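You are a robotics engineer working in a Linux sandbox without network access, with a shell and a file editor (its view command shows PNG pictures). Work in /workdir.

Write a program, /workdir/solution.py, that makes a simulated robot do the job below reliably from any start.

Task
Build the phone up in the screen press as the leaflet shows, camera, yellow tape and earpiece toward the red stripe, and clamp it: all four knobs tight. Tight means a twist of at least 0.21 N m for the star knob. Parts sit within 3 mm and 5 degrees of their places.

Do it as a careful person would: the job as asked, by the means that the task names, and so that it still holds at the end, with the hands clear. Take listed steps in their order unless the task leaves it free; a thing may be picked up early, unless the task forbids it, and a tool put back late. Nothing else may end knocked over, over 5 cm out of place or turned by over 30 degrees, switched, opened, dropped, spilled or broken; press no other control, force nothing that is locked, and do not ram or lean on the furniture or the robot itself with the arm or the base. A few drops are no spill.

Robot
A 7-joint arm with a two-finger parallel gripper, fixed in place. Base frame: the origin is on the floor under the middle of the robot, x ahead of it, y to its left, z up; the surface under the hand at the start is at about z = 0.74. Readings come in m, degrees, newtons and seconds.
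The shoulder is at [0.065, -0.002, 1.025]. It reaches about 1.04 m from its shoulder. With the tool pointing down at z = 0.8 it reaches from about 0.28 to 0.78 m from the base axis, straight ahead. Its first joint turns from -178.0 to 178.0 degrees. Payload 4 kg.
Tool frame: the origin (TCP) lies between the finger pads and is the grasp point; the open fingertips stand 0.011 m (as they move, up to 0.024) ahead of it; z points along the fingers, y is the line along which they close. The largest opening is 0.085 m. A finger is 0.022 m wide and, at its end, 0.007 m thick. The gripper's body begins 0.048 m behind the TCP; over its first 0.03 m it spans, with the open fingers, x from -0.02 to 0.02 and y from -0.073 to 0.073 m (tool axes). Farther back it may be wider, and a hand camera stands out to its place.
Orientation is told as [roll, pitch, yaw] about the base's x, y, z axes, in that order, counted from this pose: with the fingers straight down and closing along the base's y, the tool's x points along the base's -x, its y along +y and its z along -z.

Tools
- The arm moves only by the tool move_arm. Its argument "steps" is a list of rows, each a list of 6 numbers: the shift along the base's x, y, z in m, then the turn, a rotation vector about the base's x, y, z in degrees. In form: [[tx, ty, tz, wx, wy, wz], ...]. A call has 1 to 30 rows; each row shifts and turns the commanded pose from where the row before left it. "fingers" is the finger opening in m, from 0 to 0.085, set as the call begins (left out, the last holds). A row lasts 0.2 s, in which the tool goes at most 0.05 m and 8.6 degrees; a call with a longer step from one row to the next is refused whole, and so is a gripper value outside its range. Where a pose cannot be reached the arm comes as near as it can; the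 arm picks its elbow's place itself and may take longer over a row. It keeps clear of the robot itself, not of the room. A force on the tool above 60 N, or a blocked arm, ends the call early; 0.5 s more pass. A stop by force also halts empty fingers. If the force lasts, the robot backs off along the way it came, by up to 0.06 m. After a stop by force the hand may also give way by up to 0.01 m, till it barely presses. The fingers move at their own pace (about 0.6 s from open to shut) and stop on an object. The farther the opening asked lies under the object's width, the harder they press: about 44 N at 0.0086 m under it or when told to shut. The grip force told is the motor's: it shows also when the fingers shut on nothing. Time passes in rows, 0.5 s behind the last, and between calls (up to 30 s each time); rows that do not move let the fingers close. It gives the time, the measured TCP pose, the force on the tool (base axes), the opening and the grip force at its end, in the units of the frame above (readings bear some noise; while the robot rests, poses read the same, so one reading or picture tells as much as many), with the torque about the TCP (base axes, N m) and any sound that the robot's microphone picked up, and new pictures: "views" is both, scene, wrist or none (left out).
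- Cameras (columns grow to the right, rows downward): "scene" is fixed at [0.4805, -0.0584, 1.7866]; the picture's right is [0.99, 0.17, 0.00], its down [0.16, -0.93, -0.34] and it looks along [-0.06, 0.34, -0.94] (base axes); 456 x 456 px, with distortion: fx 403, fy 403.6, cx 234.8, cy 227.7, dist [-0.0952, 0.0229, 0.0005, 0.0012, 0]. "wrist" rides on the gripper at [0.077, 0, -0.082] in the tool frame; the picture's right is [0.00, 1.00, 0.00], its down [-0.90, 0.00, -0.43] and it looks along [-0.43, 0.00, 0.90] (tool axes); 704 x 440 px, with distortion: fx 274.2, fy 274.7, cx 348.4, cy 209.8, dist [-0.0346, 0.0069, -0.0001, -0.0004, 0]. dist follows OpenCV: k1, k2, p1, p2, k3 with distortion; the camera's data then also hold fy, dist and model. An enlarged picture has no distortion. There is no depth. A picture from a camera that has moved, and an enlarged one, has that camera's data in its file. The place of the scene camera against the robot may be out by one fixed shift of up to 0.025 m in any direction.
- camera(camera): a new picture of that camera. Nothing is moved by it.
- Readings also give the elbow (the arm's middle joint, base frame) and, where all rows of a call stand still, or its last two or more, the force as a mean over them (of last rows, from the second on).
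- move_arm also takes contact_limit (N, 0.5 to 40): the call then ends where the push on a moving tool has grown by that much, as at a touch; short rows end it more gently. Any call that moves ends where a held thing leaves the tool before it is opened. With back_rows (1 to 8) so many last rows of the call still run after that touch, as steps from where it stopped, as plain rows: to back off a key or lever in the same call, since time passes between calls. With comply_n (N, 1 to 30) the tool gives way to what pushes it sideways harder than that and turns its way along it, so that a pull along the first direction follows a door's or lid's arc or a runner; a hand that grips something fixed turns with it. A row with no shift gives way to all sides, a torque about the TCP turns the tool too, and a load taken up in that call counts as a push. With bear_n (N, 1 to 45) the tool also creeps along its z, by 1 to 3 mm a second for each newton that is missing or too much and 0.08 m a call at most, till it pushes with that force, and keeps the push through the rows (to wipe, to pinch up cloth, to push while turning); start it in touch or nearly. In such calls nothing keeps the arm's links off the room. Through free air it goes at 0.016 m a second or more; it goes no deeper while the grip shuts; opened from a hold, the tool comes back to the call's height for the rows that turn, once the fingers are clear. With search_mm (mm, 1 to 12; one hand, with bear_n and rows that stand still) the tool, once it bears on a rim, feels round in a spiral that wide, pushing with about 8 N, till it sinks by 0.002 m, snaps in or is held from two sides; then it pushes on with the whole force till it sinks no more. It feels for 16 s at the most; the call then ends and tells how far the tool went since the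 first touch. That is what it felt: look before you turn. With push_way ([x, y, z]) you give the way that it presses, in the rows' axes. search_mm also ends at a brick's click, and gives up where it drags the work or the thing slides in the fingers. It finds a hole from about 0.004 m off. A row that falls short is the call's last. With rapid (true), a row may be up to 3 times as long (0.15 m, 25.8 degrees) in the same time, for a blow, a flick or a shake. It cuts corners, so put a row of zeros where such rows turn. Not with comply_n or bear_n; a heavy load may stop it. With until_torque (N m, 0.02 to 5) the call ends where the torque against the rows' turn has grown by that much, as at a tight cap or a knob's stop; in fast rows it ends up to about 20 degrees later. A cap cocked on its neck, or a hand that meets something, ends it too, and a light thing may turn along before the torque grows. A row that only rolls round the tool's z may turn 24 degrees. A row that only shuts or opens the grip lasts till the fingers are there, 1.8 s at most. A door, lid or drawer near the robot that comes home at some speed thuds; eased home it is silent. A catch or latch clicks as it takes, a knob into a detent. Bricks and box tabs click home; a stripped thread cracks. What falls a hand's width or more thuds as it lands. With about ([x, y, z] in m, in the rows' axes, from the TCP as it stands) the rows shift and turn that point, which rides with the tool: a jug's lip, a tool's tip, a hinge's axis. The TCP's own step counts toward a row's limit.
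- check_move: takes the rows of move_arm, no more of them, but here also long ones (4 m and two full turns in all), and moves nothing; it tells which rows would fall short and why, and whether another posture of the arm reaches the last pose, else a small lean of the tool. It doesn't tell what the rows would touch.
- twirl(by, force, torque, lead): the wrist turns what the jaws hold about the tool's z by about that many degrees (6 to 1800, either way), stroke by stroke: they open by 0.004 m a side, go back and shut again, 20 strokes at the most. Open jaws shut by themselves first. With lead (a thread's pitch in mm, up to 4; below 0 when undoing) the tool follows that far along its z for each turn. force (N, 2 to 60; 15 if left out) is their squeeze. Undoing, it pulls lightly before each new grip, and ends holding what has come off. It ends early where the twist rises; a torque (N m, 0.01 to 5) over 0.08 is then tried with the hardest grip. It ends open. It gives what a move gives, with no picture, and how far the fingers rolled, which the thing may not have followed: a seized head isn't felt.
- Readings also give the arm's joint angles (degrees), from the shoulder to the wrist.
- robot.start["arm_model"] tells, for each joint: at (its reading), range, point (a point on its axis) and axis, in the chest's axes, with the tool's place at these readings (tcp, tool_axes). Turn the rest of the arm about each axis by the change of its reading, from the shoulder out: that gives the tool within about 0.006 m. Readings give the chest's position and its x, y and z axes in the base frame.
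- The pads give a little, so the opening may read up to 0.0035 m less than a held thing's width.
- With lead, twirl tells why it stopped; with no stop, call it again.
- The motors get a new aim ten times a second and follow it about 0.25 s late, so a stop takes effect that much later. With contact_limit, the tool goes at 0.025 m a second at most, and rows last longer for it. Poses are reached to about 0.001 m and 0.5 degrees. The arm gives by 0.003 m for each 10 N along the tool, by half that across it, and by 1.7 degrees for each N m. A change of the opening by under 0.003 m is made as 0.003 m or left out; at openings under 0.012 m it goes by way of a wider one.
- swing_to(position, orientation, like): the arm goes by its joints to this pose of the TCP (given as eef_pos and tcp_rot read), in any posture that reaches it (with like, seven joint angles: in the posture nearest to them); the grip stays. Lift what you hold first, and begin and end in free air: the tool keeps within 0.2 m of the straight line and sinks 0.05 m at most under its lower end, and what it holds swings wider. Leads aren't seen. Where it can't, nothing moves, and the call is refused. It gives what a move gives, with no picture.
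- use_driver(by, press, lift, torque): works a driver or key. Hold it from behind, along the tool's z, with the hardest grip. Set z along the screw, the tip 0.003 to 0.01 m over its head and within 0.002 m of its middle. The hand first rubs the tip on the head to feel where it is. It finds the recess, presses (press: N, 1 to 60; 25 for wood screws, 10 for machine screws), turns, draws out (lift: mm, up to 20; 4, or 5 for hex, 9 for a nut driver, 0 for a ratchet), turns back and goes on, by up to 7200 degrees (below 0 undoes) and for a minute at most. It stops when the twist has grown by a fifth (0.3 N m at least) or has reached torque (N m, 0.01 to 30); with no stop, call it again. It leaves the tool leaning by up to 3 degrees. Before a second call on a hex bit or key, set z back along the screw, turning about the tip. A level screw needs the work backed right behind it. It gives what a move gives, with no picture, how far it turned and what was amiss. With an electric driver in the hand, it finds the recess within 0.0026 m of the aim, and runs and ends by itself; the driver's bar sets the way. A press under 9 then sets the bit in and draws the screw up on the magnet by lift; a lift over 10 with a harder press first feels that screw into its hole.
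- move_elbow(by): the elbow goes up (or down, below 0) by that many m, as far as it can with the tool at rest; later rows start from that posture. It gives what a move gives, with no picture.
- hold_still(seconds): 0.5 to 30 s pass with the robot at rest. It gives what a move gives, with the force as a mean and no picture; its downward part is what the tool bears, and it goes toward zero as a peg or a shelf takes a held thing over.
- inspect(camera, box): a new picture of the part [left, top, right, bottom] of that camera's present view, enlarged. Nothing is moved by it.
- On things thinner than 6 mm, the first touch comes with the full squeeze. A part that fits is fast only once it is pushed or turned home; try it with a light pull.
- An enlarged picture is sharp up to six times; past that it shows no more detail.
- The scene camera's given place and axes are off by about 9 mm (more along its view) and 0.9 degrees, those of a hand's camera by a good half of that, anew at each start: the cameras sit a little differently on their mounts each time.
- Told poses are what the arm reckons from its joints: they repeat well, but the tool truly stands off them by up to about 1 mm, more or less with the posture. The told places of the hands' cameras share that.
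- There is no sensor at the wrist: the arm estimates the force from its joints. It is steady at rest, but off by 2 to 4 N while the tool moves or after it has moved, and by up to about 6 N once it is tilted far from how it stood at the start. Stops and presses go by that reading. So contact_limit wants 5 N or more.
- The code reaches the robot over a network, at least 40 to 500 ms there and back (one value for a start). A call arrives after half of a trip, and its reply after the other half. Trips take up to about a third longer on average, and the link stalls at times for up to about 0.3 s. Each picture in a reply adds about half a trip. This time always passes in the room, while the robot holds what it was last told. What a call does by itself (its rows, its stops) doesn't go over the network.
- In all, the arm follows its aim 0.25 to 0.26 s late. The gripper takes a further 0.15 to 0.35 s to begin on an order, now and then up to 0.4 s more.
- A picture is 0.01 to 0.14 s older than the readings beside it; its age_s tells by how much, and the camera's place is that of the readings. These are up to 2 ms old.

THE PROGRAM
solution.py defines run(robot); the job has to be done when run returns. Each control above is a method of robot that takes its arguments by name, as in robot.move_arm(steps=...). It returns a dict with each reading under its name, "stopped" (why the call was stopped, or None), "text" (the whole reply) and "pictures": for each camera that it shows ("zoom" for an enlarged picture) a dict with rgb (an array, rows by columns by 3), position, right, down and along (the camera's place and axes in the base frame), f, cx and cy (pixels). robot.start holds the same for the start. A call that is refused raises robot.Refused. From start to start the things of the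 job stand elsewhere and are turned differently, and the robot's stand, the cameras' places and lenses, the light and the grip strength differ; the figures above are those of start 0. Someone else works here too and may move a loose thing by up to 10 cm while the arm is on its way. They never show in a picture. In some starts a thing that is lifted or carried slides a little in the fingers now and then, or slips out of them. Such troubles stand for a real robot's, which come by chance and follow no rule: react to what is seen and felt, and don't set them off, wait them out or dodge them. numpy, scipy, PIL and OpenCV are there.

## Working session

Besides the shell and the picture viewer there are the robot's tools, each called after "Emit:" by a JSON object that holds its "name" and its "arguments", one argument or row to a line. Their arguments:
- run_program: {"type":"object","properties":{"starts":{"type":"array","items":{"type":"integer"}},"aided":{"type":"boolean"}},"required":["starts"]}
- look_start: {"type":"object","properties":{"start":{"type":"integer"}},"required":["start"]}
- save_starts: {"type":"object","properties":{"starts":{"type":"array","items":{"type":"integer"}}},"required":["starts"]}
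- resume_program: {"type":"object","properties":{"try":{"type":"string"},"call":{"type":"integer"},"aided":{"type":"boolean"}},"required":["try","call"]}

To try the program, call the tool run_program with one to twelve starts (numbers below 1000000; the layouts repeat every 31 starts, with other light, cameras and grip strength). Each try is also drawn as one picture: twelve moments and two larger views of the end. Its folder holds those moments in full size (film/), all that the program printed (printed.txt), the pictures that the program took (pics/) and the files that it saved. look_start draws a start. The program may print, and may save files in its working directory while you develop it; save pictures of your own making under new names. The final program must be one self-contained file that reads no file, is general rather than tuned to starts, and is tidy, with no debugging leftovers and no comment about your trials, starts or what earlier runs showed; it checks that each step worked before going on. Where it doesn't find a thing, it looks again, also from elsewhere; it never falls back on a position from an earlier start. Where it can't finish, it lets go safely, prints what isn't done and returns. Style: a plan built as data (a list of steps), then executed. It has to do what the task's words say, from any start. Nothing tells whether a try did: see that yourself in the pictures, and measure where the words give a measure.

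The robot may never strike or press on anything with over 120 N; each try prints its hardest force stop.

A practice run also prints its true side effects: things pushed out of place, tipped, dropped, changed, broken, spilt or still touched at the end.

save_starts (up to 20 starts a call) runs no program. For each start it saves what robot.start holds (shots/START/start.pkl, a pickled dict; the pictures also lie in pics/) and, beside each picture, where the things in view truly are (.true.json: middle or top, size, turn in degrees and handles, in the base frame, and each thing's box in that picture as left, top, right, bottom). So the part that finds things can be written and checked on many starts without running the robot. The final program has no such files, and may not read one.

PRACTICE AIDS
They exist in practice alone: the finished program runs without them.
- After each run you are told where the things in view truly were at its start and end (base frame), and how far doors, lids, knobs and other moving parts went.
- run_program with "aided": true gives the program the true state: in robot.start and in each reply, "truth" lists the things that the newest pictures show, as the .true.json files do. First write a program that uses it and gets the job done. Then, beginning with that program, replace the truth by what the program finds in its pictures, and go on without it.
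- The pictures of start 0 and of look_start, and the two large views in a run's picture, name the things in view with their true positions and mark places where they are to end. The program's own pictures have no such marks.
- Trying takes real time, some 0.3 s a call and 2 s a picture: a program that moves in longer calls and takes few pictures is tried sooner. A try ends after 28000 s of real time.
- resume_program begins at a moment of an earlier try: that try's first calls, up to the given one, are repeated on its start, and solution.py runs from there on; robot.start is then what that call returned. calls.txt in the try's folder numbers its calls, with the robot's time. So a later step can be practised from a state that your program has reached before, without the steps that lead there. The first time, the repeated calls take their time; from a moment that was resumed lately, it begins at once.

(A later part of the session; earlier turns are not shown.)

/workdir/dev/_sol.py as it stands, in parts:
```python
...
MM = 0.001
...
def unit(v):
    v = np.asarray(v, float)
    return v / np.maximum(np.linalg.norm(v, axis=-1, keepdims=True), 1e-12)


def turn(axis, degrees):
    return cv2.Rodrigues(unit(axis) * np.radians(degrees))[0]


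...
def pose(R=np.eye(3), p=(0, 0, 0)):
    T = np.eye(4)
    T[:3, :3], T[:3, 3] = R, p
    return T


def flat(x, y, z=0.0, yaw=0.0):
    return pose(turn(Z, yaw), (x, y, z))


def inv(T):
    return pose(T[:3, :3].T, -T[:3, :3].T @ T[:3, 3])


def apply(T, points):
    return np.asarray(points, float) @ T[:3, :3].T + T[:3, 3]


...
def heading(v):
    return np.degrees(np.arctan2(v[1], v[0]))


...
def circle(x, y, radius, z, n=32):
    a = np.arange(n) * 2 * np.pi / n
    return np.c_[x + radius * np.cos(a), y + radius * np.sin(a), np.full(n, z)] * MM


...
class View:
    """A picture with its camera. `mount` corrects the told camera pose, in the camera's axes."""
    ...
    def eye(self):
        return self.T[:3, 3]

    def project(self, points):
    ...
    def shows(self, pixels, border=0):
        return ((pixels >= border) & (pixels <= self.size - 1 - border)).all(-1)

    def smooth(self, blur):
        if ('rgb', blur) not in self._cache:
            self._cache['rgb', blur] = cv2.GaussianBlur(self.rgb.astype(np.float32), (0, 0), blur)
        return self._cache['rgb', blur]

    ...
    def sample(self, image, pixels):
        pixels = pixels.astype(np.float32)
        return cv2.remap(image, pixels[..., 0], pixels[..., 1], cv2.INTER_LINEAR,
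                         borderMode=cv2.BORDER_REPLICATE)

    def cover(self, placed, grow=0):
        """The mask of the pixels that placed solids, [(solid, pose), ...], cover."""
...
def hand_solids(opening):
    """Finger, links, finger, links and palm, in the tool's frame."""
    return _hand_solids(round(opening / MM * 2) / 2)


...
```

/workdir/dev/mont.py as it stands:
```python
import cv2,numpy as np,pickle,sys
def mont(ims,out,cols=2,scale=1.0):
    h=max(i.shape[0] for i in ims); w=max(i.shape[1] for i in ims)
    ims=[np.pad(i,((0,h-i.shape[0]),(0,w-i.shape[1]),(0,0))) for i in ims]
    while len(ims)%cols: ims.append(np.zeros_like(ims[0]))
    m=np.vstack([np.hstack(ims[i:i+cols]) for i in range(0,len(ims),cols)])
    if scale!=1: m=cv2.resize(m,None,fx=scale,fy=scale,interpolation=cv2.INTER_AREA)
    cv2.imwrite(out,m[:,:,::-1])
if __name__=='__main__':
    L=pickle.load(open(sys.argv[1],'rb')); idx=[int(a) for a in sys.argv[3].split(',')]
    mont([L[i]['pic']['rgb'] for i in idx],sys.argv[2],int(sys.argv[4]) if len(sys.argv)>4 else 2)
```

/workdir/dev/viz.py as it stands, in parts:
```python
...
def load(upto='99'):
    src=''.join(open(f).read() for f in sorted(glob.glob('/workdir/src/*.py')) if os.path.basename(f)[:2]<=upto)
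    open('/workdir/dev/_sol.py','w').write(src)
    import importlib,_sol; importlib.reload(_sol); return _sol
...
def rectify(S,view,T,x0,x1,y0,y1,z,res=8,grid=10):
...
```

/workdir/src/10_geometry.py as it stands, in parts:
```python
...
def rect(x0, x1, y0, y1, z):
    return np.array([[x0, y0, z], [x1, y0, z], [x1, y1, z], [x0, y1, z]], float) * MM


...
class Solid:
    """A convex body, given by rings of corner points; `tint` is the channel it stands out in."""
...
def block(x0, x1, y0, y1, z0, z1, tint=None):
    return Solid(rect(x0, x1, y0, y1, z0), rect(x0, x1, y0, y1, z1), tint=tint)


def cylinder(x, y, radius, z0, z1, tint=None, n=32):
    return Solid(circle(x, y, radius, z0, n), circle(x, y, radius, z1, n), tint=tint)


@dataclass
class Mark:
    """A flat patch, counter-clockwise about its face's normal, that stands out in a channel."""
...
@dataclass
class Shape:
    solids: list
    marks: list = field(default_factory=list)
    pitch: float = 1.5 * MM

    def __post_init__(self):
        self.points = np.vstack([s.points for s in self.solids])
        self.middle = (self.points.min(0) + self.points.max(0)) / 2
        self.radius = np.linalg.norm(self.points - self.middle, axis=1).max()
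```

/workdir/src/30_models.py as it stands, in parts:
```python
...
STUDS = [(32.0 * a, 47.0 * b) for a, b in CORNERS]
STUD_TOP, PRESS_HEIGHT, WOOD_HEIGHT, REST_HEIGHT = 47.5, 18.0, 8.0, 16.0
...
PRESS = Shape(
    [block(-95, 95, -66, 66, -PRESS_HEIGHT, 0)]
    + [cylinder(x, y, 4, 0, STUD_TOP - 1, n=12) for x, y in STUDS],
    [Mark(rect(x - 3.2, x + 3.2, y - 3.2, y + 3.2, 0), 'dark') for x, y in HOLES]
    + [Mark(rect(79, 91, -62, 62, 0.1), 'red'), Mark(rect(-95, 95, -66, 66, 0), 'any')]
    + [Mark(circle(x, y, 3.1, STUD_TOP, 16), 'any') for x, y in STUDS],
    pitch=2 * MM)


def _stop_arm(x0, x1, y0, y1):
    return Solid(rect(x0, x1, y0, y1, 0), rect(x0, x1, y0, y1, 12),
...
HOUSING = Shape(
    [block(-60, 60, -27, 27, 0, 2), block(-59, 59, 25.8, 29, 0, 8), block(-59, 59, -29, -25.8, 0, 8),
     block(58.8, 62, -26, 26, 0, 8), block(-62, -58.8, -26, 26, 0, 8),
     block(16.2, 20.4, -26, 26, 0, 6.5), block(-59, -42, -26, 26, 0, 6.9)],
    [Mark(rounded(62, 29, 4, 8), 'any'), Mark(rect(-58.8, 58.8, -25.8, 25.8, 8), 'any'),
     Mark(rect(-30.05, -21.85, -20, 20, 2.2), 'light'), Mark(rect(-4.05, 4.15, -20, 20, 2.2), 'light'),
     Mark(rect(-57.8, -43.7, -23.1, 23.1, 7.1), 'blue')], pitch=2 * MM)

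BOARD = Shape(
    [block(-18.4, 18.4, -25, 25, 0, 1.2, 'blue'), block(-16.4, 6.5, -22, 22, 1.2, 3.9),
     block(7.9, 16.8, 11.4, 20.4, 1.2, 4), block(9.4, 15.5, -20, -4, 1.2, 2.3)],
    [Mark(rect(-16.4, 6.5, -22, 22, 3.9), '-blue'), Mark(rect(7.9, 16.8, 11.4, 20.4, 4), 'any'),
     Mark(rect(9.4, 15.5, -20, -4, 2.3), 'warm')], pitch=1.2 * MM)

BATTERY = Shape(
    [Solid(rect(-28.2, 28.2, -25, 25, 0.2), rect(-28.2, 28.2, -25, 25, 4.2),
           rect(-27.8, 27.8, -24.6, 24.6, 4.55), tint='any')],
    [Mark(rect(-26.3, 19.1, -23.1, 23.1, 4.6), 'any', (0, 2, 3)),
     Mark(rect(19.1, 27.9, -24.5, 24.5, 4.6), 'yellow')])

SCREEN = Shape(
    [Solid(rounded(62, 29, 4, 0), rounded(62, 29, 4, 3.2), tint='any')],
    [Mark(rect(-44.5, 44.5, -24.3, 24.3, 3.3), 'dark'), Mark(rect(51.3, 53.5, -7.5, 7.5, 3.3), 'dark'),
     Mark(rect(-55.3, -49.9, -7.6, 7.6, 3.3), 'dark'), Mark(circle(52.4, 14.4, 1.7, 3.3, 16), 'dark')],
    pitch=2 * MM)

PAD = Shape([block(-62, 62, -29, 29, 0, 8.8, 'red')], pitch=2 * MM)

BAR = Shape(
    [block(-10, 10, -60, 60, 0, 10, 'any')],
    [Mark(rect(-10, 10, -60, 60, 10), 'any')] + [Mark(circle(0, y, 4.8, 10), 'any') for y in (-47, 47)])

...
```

```bash
cd /workdir && cat > dev/o3.py <<'EOF'
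import sys; sys.path.insert(0,'dev')
from viz import *
import json
S=load('59')
np.set_printoptions(suppress=True,precision=3,linewidth=170)
m,P=pickle.load(open('dev/mount0.pkl','rb'))
L=pickle.load(open(f'runs/010_start0/log.pkl','rb'))
V=[S.View(l['pic'],m) for l in L]
print([round(S.heading(l['T'][:3,3]-[.06,0,0])) for l in L])
ims=[rectify(S,V[0],S.flat(.296,.507,.748,-53),-220,120,-180,180,0,res=2,grid=20),
rectify(S,V[3],S.flat(.624,.26,.748,-45),-80,260,-240,120,0,res=2,grid=20),
rectify(S,V[4],S.flat(.624,.26,.748,-45),-80,260,-240,120,0,res=2,grid=20),
rectify(S,V[2],P,-170,170,-120,240,-18,res=2,grid=20)]
mont(ims,'dev/m.png',2)
for s in range(20):
    t=json.load(open(glob.glob(f'shots/{s}/pics/*scene.true.json')[0]))['things']
    sc=[a for a in t if 'screen' in a['name'] and 'press' not in a['name']]
    if sc:
        T=S.inv(S.flat(*sc[0]['centre'],sc[0]['yaw']))
        print(s,[(a['name'].split()[-1],np.round(S.apply(T,a['centre'])[:2]*1000).tolist()) for a in t if a['name'].split()[-1] in('housing','board','battery','pad')])
EOF
python3 dev/o3.py
```

```text
[83, 65, 47, 29, 11, -7, -25]
0 [('housing', [-0.0, -90.0]), ('board', [-147.0, -60.0]), ('battery', [-146.0, 50.0]), ('pad', [0.0, 90.0])]
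1 [('housing', [0.0, -90.0]), ('board', [-147.0, -60.0]), ('battery', [-147.0, 50.0]), ('pad', [-0.0, 90.0])]
2 [('housing', [0.0, -90.0]), ('board', [-147.0, -60.0]), ('battery', [-147.0, 50.0]), ('pad', [-0.0, 90.0])]
3 [('housing', [1.0, -90.0]), ('board', [-147.0, -61.0]), ('battery', [-147.0, 49.0]), ('pad', [1.0, 90.0])]
4 [('housing', [1.0, -90.0]), ('board', [-146.0, -61.0]), ('battery', [-147.0, 49.0]), ('pad', [0.0, 90.0])]
5 [('housing', [-0.0, -90.0]), ('board', [-147.0, -60.0]), ('battery', [-147.0, 49.0]), ('pad', [0.0, 90.0])]
6 [('housing', [-1.0, -90.0]), ('board', [-147.0, -61.0]), ('battery', [-147.0, 49.0]), ('pad', [-1.0, 90.0])]
7 [('housing', [-1.0, -90.0]), ('board', [-147.0, -61.0]), ('battery', [-148.0, 50.0]), ('pad', [-1.0, 90.0])]
8 [('housing', [-0.0, -90.0]), ('board', [-147.0, -59.0]), ('battery', [-147.0, 51.0]), ('pad', [1.0, 89.0])]
9 [('housing', [-0.0, -90.0]), ('board', [-146.0, -59.0]), ('battery', [-147.0, 50.0]), ('pad', [0.0, 90.0])]
10 [('housing', [1.0, -90.0]), ('board', [-147.0, -60.0]), ('battery', [-147.0, 50.0]), ('pad', [1.0, 90.0])]
11 [('housing', [-0.0, -90.0]), ('board', [-147.0, -60.0]), ('battery', [-147.0, 50.0]), ('pad', [0.0, 90.0])]
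12 [('housing', [0.0, -90.0]), ('board', [-146.0, -60.0]), ('battery', [-147.0, 49.0]), ('pad', [-0.0, 90.0])]
13 [('housing', [-0.0, -91.0]), ('board', [-147.0, -60.0]), ('battery', [-147.0, 50.0]), ('pad', [0.0, 89.0])]
14 [('housing', [-0.0, -91.0]), ('board', [-148.0, -60.0]), ('battery', [-147.0, 50.0]), ('pad', [0.0, 89.0])]
15 [('housing', [0.0, -90.0]), ('board', [-147.0, -61.0]), ('battery', [-148.0, 49.0]), ('pad', [-1.0, 89.0])]
16 [('housing', [1.0, -90.0]), ('board', [-146.0, -61.0]), ('battery', [-147.0, 50.0]), ('pad', [0.0, 90.0])]
17 [('housing', [1.0, -90.0]), ('board', [-146.0, -60.0]), ('battery', [-146.0, 49.0]), ('pad', [0.0, 91.0])]
18 [('housing', [2.0, -90.0]), ('board', [-146.0, -61.0]), ('battery', [-147.0, 49.0]), ('pad', [-0.0, 90.0])]
19 [('housing', [0.0, -90.0]), ('board', [-147.0, -60.0]), ('battery', [-147.0, 49.0]), ('pad', [-0.0, 90.0])]
```

View /workdir/dev/m.png

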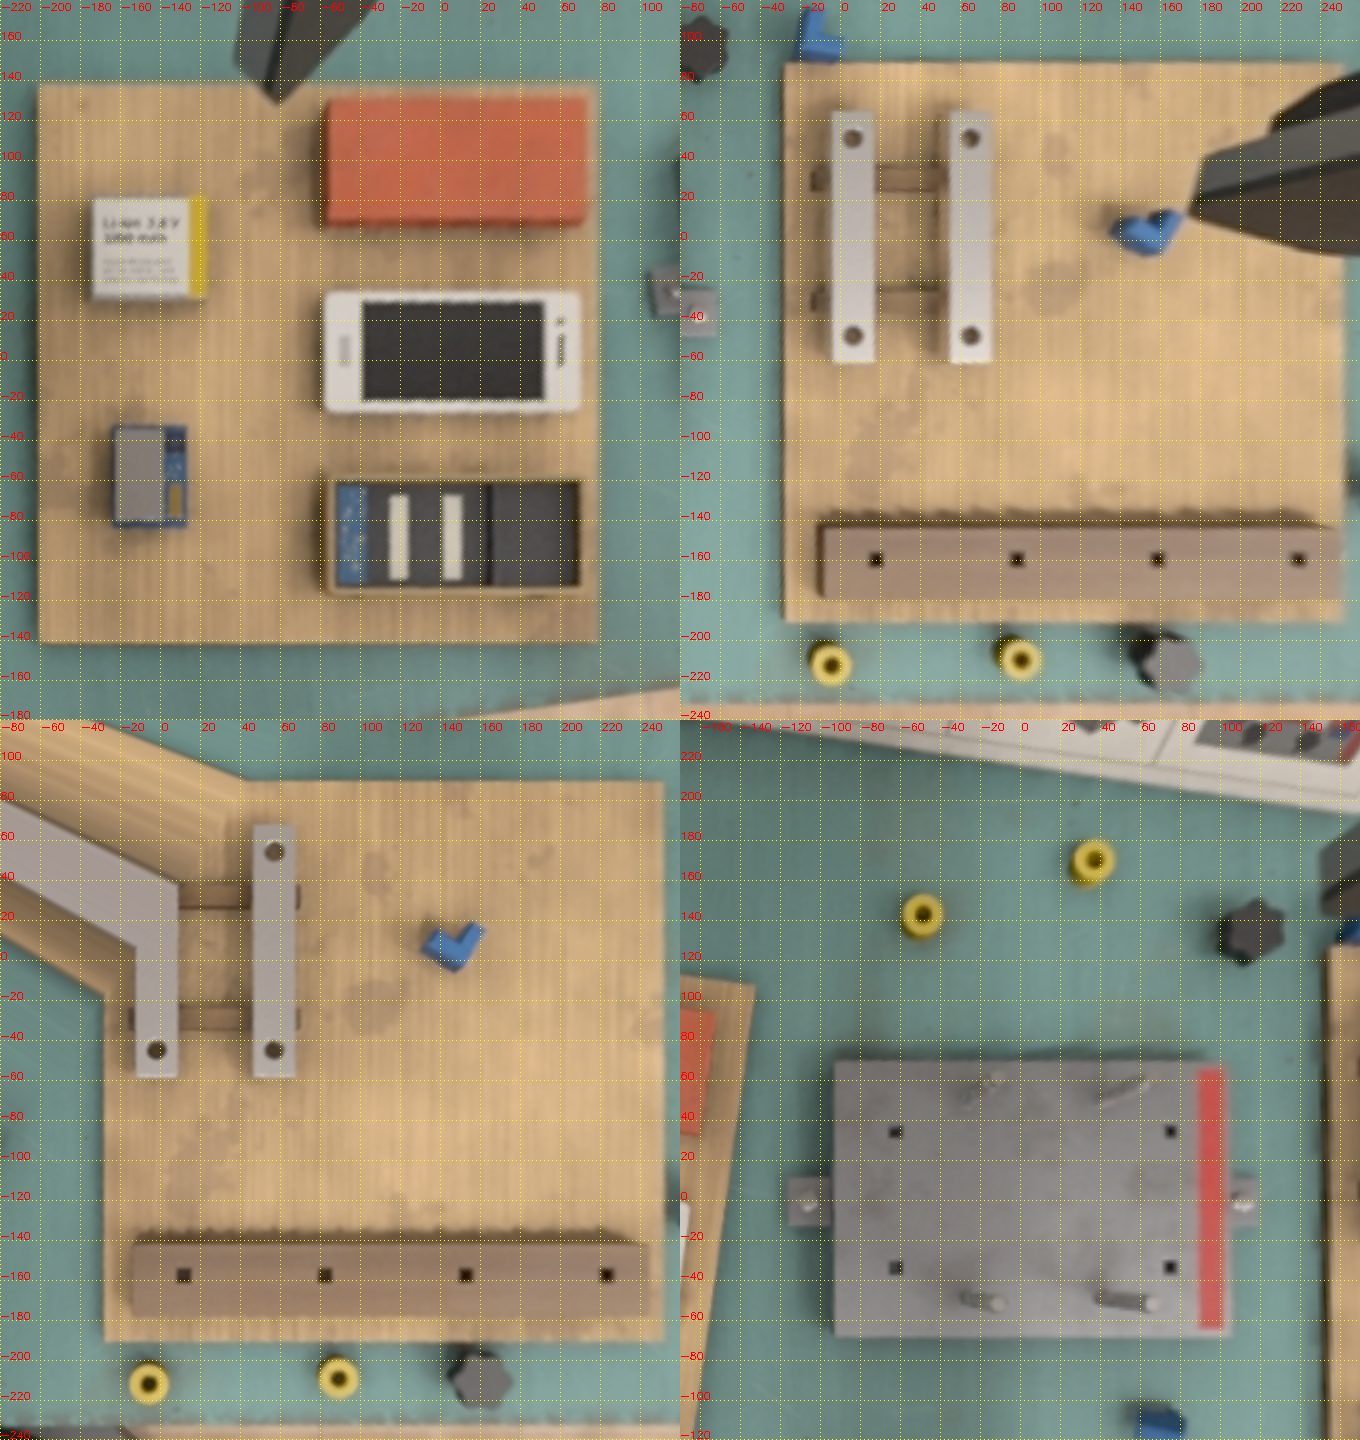

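```bash
cd /workdir && cat > dev/o4.py <<'EOF'
import sys; sys.path.insert(0,'dev')
from viz import *
S=load('59')
np.set_printoptions(suppress=True,precision=3,linewidth=170)
m,P=pickle.load(open('dev/mount0.pkl','rb'))
L=pickle.load(open(f'runs/010_start0/log.pkl','rb'))
V=[S.View(l['pic'],m) for l in L]
a=np.array([-0.05+264*.002,1.05-170*.002,.74]); b=np.array([-0.05+390*.002,1.05-337*.002,.74])
T=S.flat(*(a+b)/2,S.heading(b-a))
ims=[]
st=pickle.load(open('shots/0/start.pkl','rb'))
for v in V[:4]+[S.View(st['pictures']['scene']),S.View(st['pictures']['wrist'],m)]:
    im=v.rgb.copy()
    for lean,col in ((25,(255,0,0)),(35,(0,255,0)),(45,(0,0,255))):
        u=np.array([0,np.sin(np.radians(lean)),np.cos(np.radians(lean))])*.297
        c=np.array([[-.21,0,0],[.21,0,0],[.21,0,0]+u,[-.21,0,0]+u]); 
        pts=np.vstack([np.linspace(c[i],c[(i+1)%4],40) for i in range(4)])
        for q in v.project(S.apply(T,pts)): cv2.circle(im,tuple(np.int32(np.clip(q,-1e4,1e4))),1,col,-1)
    ims.append(im)
mont(ims,'dev/m.png',2)
EOF
python3 dev/o4.py
```

```text
(no output)
```

View /workdir/dev/m.png

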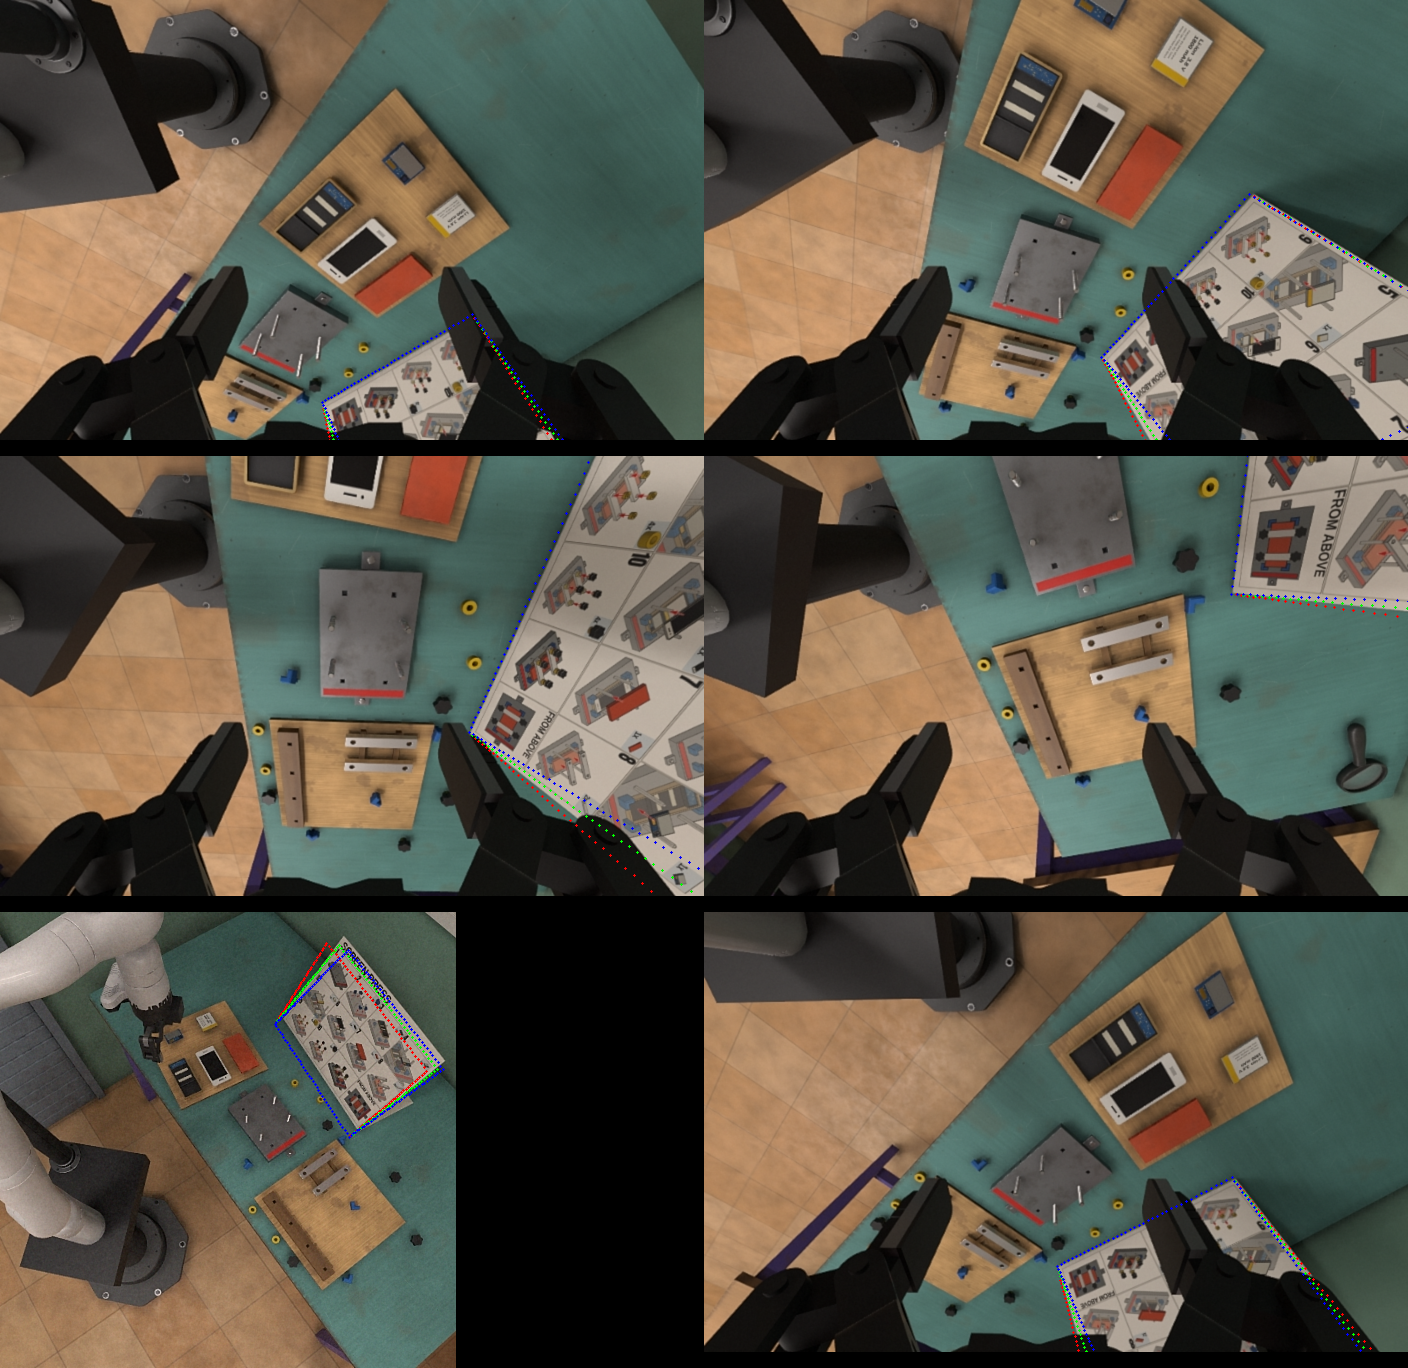

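```bash
cd /workdir && cat > src/25_chart.py <<'EOF'
PAINTS = ('table', 'wood', 'blue', 'yellow', 'red', 'plain', 'white', 'black')


def paints(view, blur=0.7):
    """For each pixel, how well it fits each of the PAINTS, from 0 to 1."""
    r, g, b = cv2.split(view.smooth(blur) + 6)
    red, blue, light = np.log(r / g), np.log(b / g), np.log(r + g + b)

    def above(value, low, high):
        return np.clip((value - low) / (high - low), 0, 1)

    shares = {'blue': above(blue, 0.1, 0.22) * above(-red, 0.0, 0.15),
              'yellow': above(-blue - 2 * red, 0.2, 0.4) * above(red, -0.15, -0.05) * above(-blue, 0.25, 0.4),
              'red': above(red + 0.5 * blue, 0.25, 0.4)}
    rest = 1 - np.maximum.reduce(list(shares.values()))
    shares['table'] = rest * above(-red, 0.08, 0.18)
    shares['wood'] = rest * above(red - blue, 0.28, 0.42) * above(red, 0.0, 0.1)
    ground = light[np.maximum(shares['table'], shares['wood']) > 0.9]
    light = light - np.median(ground if len(ground) > 100 else light)
    shares['black'] = above(-light, 0.55, 0.9) * rest
    shares['plain'] = np.maximum(rest - shares['table'] - shares['wood'], shares['black'])
    shares['white'] = shares['plain'] * above(light, -0.1, 0.2)
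    return np.dstack([shares[name] for name in PAINTS])


class Chart:
    """The paints in some views, laid out as seen from above on the level of `middle`."""

    def __init__(self, views, middle, half, cell=2 * MM, screens=()):
        ticks = np.arange(-half, half, cell)
        self.cell, self.points = cell, middle + np.stack(np.meshgrid(ticks, ticks, [0.0]), -1)[:, :, 0]
        total = np.zeros(self.points.shape[:2] + (len(PAINTS),), np.float32)
        weight = np.zeros(self.points.shape[:2], np.float32)
        for view in views:
            pixels, rays = view.project(self.points), unit(self.points - view.eye)
            hidden = view.cover(view.hand + list(screens), 5).astype(np.float32)
            seen = view.shows(pixels, 2) & (view.sample(hidden, pixels) == 0) & (rays @ view.T[:3, 2] > 0.4)
            w = np.float32(seen * rays[..., 2] ** 24)
            shares = paints(view)
            total += np.dstack([view.sample(shares[..., k:k + 4], pixels) for k in (0, 4)]) * w[..., None]
            weight += w
        self.seen = weight > 1e-6
        self.shares = dict(zip(PAINTS, np.moveaxis(total / np.maximum(weight, 1e-6)[..., None], 2, 0)))
        self.shares['ground'] = np.minimum(self.shares['table'] + self.shares['wood'], 1)

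    def inside(self, T, half_x, half_y):
        """Which cells lie in a rectangle (mm) about a pose."""
        return (np.abs(apply(inv(T), self.points)[..., :2]) < np.array([half_x, half_y]) * MM).all(-1)

    def find(self, pattern, allowed, step=4):
        """The pose that best fits a pattern of (paint, x0, x1, y0, y1) patches, and its score."""
        rows, columns = np.nonzero(allowed & (self.shares[pattern[0][0]] > 0.3))
        if not len(rows):
            return np.eye(4), 0.0
        pad = int(max(np.abs(patch[1:]).max() for patch in pattern) * 1.5 * MM / self.cell) + 2
        width = allowed.shape[1] + 2 * pad
        cells = (rows + pad) * width + columns + pad
        maps = {patch[0]: np.pad(cv2.GaussianBlur(self.shares[patch[0]], (0, 0), 1), pad).ravel()
                for patch in pattern}
        spots = [np.stack(np.meshgrid(np.linspace(x0, x1, int(np.clip((x1 - x0) / 6, 1, 5)) + 1),
                                      np.linspace(y0, y1, int(np.clip((y1 - y0) / 6, 1, 5)) + 1)), -1).reshape(-1, 2)
                 for _, x0, x1, y0, y1 in pattern]
        first = spots[0].mean(0)

        def search(cells, yaws):
            best = 0.0, cells[0], 0.0
            for yaw in yaws:
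                R, score = turn(Z, yaw)[:2, :2], 1.0
                for patch, points in zip(pattern, spots):
                    offsets = np.int64(np.round((points - first) @ R.T * MM / self.cell)) @ [1, width]
                    score = score * (0.1 + 0.9 * maps[patch[0]].take(cells[:, None] + offsets, mode='clip').mean(1))
                best = max(best, (score.max(), cells[score.argmax()], yaw))
            return best

        _, cell, yaw = search(cells[::1 + len(cells) // 3000], np.arange(-180, 180, step))
        near = np.hypot(cells // width - cell // width, cells % width - cell % width) < 10
        score, cell, yaw = search(cells[near], yaw + np.arange(-2 * step, 2 * step, 0.5))
        T = flat(*self.points[cell // width - pad, cell % width - pad], yaw) @ flat(*-first * MM)
        return T, score ** (1 / len(pattern))


EOF
cat > dev/o5.py <<'EOF'
import sys,time; sys.path.insert(0,'dev')
from viz import *
S=load('59')
np.set_printoptions(suppress=True,precision=3,linewidth=170)
COL=np.array([(0,140,120),(200,150,90),(0,0,255),(255,255,0),(255,0,0),(128,128,128),(127,127,127),(-128,-128,-128)],float)
def paint(ch): return np.ascontiguousarray(np.clip(np.dstack([ch.shares[p] for p in S.PAINTS])@COL,0,255).astype('u1')[::-1])
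if __name__=='__main__':
  ims=[]
  for s in (0,3,5,11):
    L=pickle.load(open(f'runs/010_start{s}/log.pkl','rb'))
    V=[S.View(l['pic'],hand=[(h,l['T']) for h in S.hand_solids(l['opening'])]) for l in L]
    t=time.time(); ch=S.Chart(V,np.array([.45,.35,.752]),.7); print(time.time()-t)
    ims.append(paint(ch))
  mont(ims,'dev/m.png',2)
EOF
python3 dev/o5.py
```

```text
0.950664758682251
0.8409531116485596
0.8351552486419678
0.8157470226287842
```

View /workdir/dev/m.png

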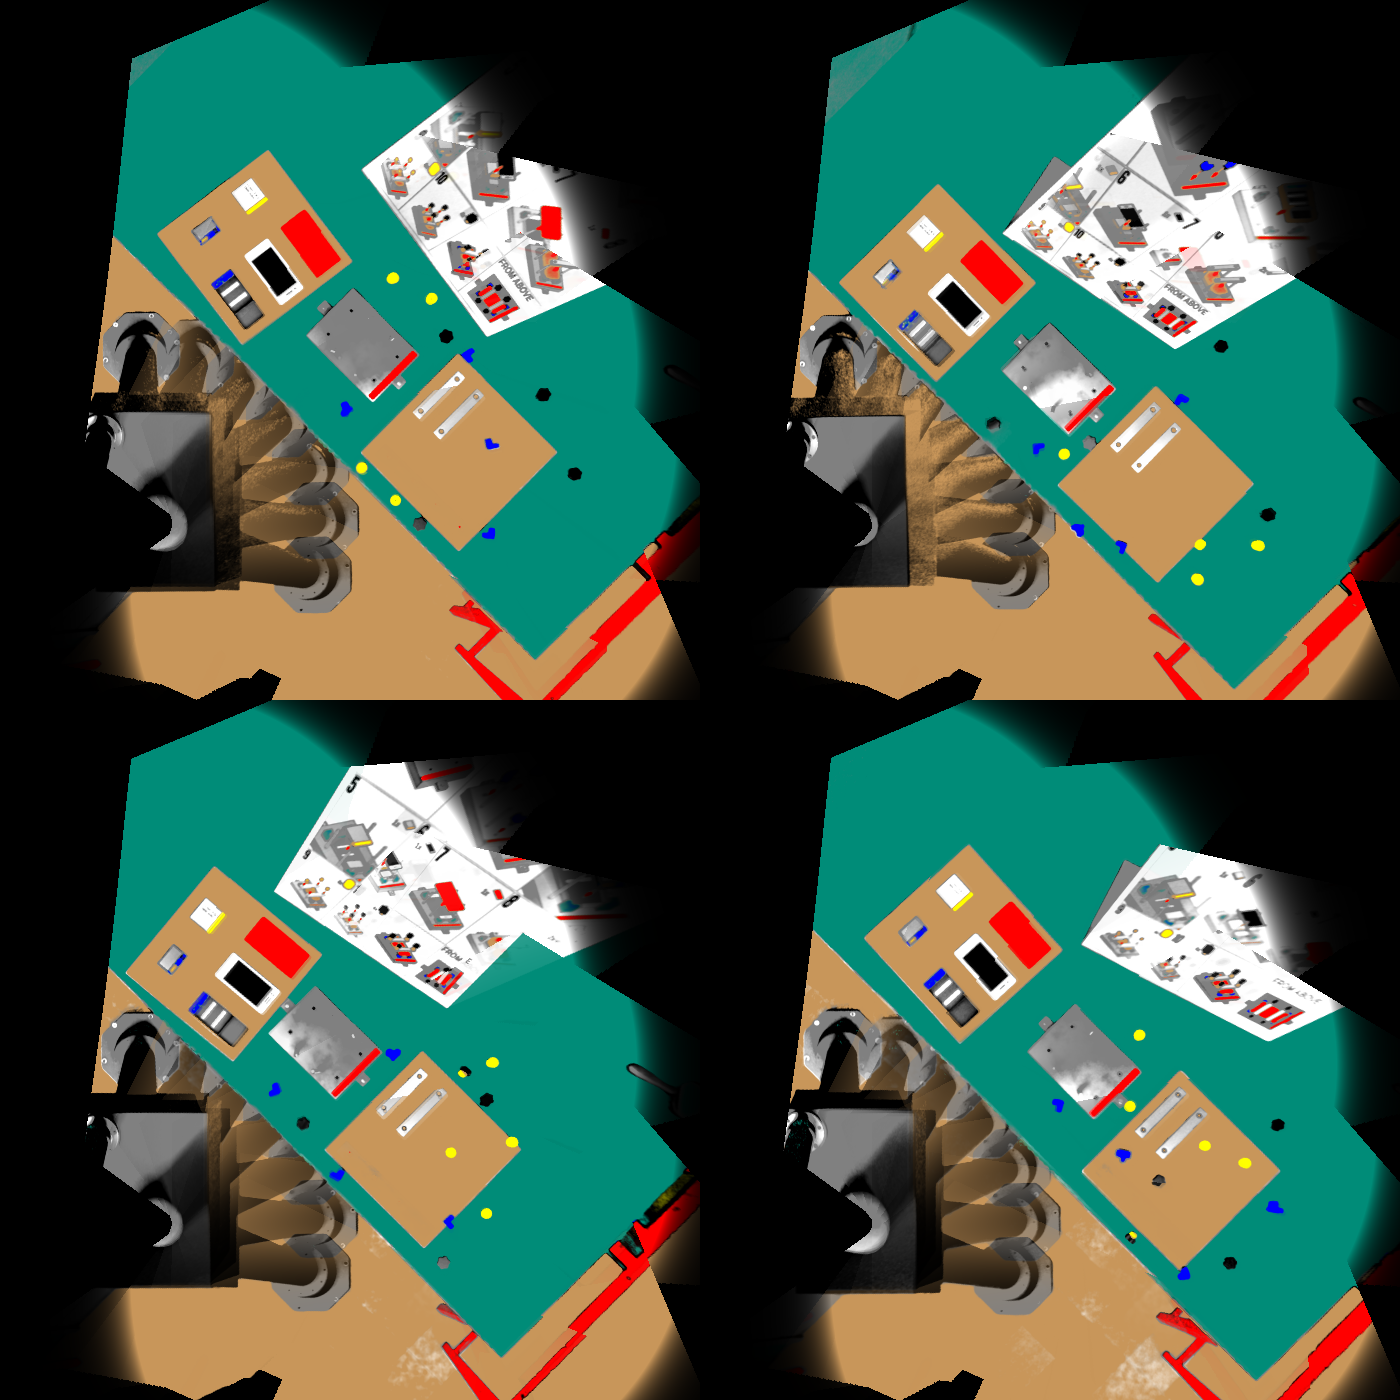

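```bash
cd /workdir && python3 - <<'EOF'
import re
p='src/25_chart.py'; s=open(p).read()
s=s.replace("w = np.float32(seen * rays[..., 2] ** 24)","w = np.float32(seen * rays[..., 2] ** 20)")
s=s.replace("self.seen = weight > 1e-6","self.seen = weight > 1e-9").replace("np.maximum(weight, 1e-6)","np.maximum(weight, 1e-9)")
open(p,'w').write(s)
p='src/30_models.py'; s=open(p).read()
s=s.replace("""    + [cylinder(x, y, 4, 0, STUD_TOP - 1, n=12) for x, y in STUDS],""","""    + [block(x - 10, x + 10, -12, 12, -PRESS_HEIGHT, -9) for x in (-105, 105)]
    + [cylinder(x, y, 4, 0, STUD_TOP - 1, n=12) for x, y in STUDS],""")
s=s.replace("""    pitch=2 * MM)


def _stop_arm""","""    pitch=2 * MM,
    pattern=[('red', 82, 88, -56, 56), ('plain', -88, 72, -58, 58), ('plain', 99, 110, -6, 6),
             ('ground', -88, 88, 74, 80), ('ground', -88, 88, -80, -74), ('ground', 101, 106, 20, 60)])

# The tray, the rack and the leaflet have their origin on the table.
_RIM = [('table', -130, 130, 144, 148), ('table', -130, 130, -148, -144), ('table', 144, 148, -130, 130),
        ('table', -148, -144, -130, 130), ('wood', -130, 130, 134, 136), ('wood', -130, 130, -136, -134),
        ('wood', 134, 136, -130, 130), ('wood', -136, -134, -130, 130)]
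TRAY = Shape([block(-140, 140, -140, 140, 0, WOOD_HEIGHT, 'red')], pitch=5 * MM,
             pattern=[('wood', -30, -20, -5, 5), ('red', 10, 114, 72, 112), ('black', 25, 99, -16, 20)] + _RIM)
RACK = Shape([block(-140, 140, -140, 140, 0, WOOD_HEIGHT, 'red'), block(-126, 126, -123, -87, 0, 21)]
             + [block(-125, -39, y - 7, y + 7, 0, REST_HEIGHT) for y in (20, 80)], pitch=5 * MM,
             pattern=[('wood', -5, 5, -5, 5), ('plain', -114, -106, 10, 90), ('plain', -58, -50, 10, 90)] + _RIM)
LEAFLET_LEAN = pose(turn(X, 50))
LEAFLET = Shape([Solid(apply(LEAFLET_LEAN, rect(-212, 212, 0, 340, 1)), rect(-212, 212, 0, 220, 0))],
                [Mark(apply(LEAFLET_LEAN, rect(-210, 210, 0, 335, 1.5)), 'grey', (0, 1, 3))], pitch=6 * MM,
                pattern=[('white', -10, 10, 5, 10), ('white', -200, -100, 5, 10), ('white', 100, 200, 5, 10),
                         ('ground', -200, -100, -12, -6), ('ground', 100, 200, -12, -6),
                         ('ground', -226, -218, 0, 8), ('ground', 218, 226, 0, 8)])


def _stop_arm""")
s=s.replace("""Mark(rect(-57.8, -43.7, -23.1, 23.1, 7.1), 'blue')], pitch=2 * MM)""","""Mark(rect(-57.8, -43.7, -23.1, 23.1, 7.1), 'blue')], pitch=2 * MM,
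    pattern=[('blue', -55, -47, -19, 19), ('plain', -38, 55, -20, 20), ('white', -27, -25, -15, 15),
             ('white', -1, 1, -15, 15)])""")
s=s.replace("""'warm')], pitch=1.2 * MM)""","""'warm')], pitch=1.2 * MM,
    pattern=[('plain', -13, 3, -18, 18), ('blue', 10, 16, 0, 8), ('ground', 23, 26, -22, 22),
             ('ground', -26, -23, -22, 22), ('ground', -15, 15, 30, 33), ('ground', -15, 15, -33, -30)])""")
s=s.replace("""Mark(rect(19.1, 27.9, -24.5, 24.5, 4.6), 'yellow')])""","""Mark(rect(19.1, 27.9, -24.5, 24.5, 4.6), 'yellow')],
    pattern=[('yellow', 22, 25, -20, 20), ('white', -23, 15, -20, 20), ('plain', -23, -20, -20, 20)])""")
s=s.replace("""Mark(circle(52.4, 14.4, 1.7, 3.3, 16), 'dark')],
    pitch=2 * MM)""","""Mark(circle(52.4, 14.4, 1.7, 3.3, 16), 'dark')],
    pitch=2 * MM,
    pattern=[('black', -40, 40, -20, 20), ('white', 48, 59, -25, -12), ('white', 48, 59, 18, 25),
             ('white', -59, -48, -25, -12), ('white', -59, -48, 12, 25)])""")
s=s.replace("""PAD = Shape([block(-62, 62, -29, 29, 0, 8.8, 'red')], pitch=2 * MM)""","""PAD = Shape([block(-62, 62, -29, 29, 0, 8.8, 'red')], pitch=2 * MM,
            pattern=[('red', -40, 40, -24, 24), ('red', 50, 58, -25, 25), ('red', -58, -50, -25, 25)])""")
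s=s.replace("""[Mark(circle(0, y, 4.8, 10), 'any') for y in (-47, 47)])""","""[Mark(circle(0, y, 4.8, 10), 'any') for y in (-47, 47)],
    pattern=[('plain', -6, 6, -38, 38), ('plain', -6, 6, 54, 56), ('plain', -6, 6, -56, -54),
             ('ground', 16, 19, -50, 50), ('ground', -19, -16, -50, 50)])""")
open(p,'w').write(s)
p='src/10_geometry.py'; s=open(p).read()
s=s.replace("""class Shape:
    solids: list
    marks: list = field(default_factory=list)
    pitch: float = 1.5 * MM
""","""class Shape:
    \"\"\"A thing's model. `pattern` lists the patches of paint that it shows from above.\"\"\"
    solids: list
    marks: list = field(default_factory=list)
    pitch: float = 1.5 * MM
    pattern: list = None
""").replace("@dataclass\nclass Shape","@dataclass(eq=False)\nclass Shape")
open(p,'w').write(s)
EOF
cat > dev/o6.py <<'EOF'
import sys,time; sys.path.insert(0,'dev')
from o5 import *
ims=[]
for f in sys.argv[1:]:
    L=[l for l in pickle.load(open(f+'/log.pkl','rb')) if l['tag']=='survey']
    V=[S.View(l['pic'],hand=[(h,l['T']) for h in S.hand_solids(l['opening'])]) for l in L]
    ch=S.Chart(V,np.array([.45,.35,.752]),.7)
    im=paint(ch); 
    n,lab,st,_=cv2.connectedComponentsWithStats(np.uint8(ch.shares['table']>0.6))
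    hull=cv2.convexHull(cv2.findNonZero(np.uint8(lab==1+st[1:,4].argmax())))
    al=cv2.fillConvexPoly(np.zeros(lab.shape,'u1'),hull,1)>0
    out=[]
    for name in 'LEAFLET PRESS TRAY RACK HOUSING BOARD BATTERY SCREEN PAD BAR BAR'.split():
        sh=getattr(S,name); t=time.time(); T,sc=ch.find(sh.pattern,al); out.append('%s %.2f %.1fs'%(name,sc,time.time()-t))
        if name=='LEAFLET': al&=~ch.inside(T@S.flat(0,.5),230,500)
        if name=='BAR': al&=~ch.inside(T,15,65)
        for so in sh.solids:
            q=(S.apply(T,so.points)[:,:2]-ch.points[0,0,:2])/ch.cell; q[:,1]=len(im)-1-q[:,1]
            cv2.polylines(im,[cv2.convexHull(np.int32(q*16))],True,(255,0,255),1,cv2.LINE_AA,4)
    print(out); ims.append(im)
mont(ims,'dev/m.png',2)
EOF
python3 dev/o6.py runs/010_*
```

```text
['LEAFLET 0.95 0.1s', 'PRESS 0.99 0.1s', 'TRAY 0.96 0.2s', 'RACK 0.93 0.2s', 'HOUSING 0.90 0.0s', 'BOARD 0.95 0.1s', 'BATTERY 0.94 0.0s', 'SCREEN 0.95 0.1s', 'PAD 0.99 0.0s', 'BAR 1.00 0.1s', 'BAR 0.95 0.1s']
['LEAFLET 0.99 0.1s', 'PRESS 0.98 0.1s', 'TRAY 0.93 0.2s', 'RACK 0.92 0.1s', 'HOUSING 0.93 0.0s', 'BOARD 0.94 0.1s', 'BATTERY 0.95 0.0s', 'SCREEN 0.95 0.1s', 'PAD 1.00 0.0s', 'BAR 0.97 0.1s', 'BAR 0.96 0.1s']
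['LEAFLET 0.98 0.1s', 'PRESS 0.97 0.1s', 'TRAY 0.97 0.2s', 'RACK 0.92 0.1s', 'HOUSING 0.72 0.0s', 'BOARD 0.87 0.1s', 'BATTERY 0.90 0.0s', 'SCREEN 0.88 0.1s', 'PAD 0.98 0.0s', 'BAR 0.99 0.1s', 'BAR 0.96 0.1s']
['LEAFLET 0.99 0.1s', 'PRESS 0.98 0.1s', 'TRAY 0.95 0.2s', 'RACK 0.94 0.1s', 'HOUSING 0.86 0.0s', 'BOARD 0.93 0.1s', 'BATTERY 0.91 0.0s', 'SCREEN 0.93 0.1s', 'PAD 0.98 0.0s', 'BAR 0.98 0.1s', 'BAR 0.99 0.1s']
```

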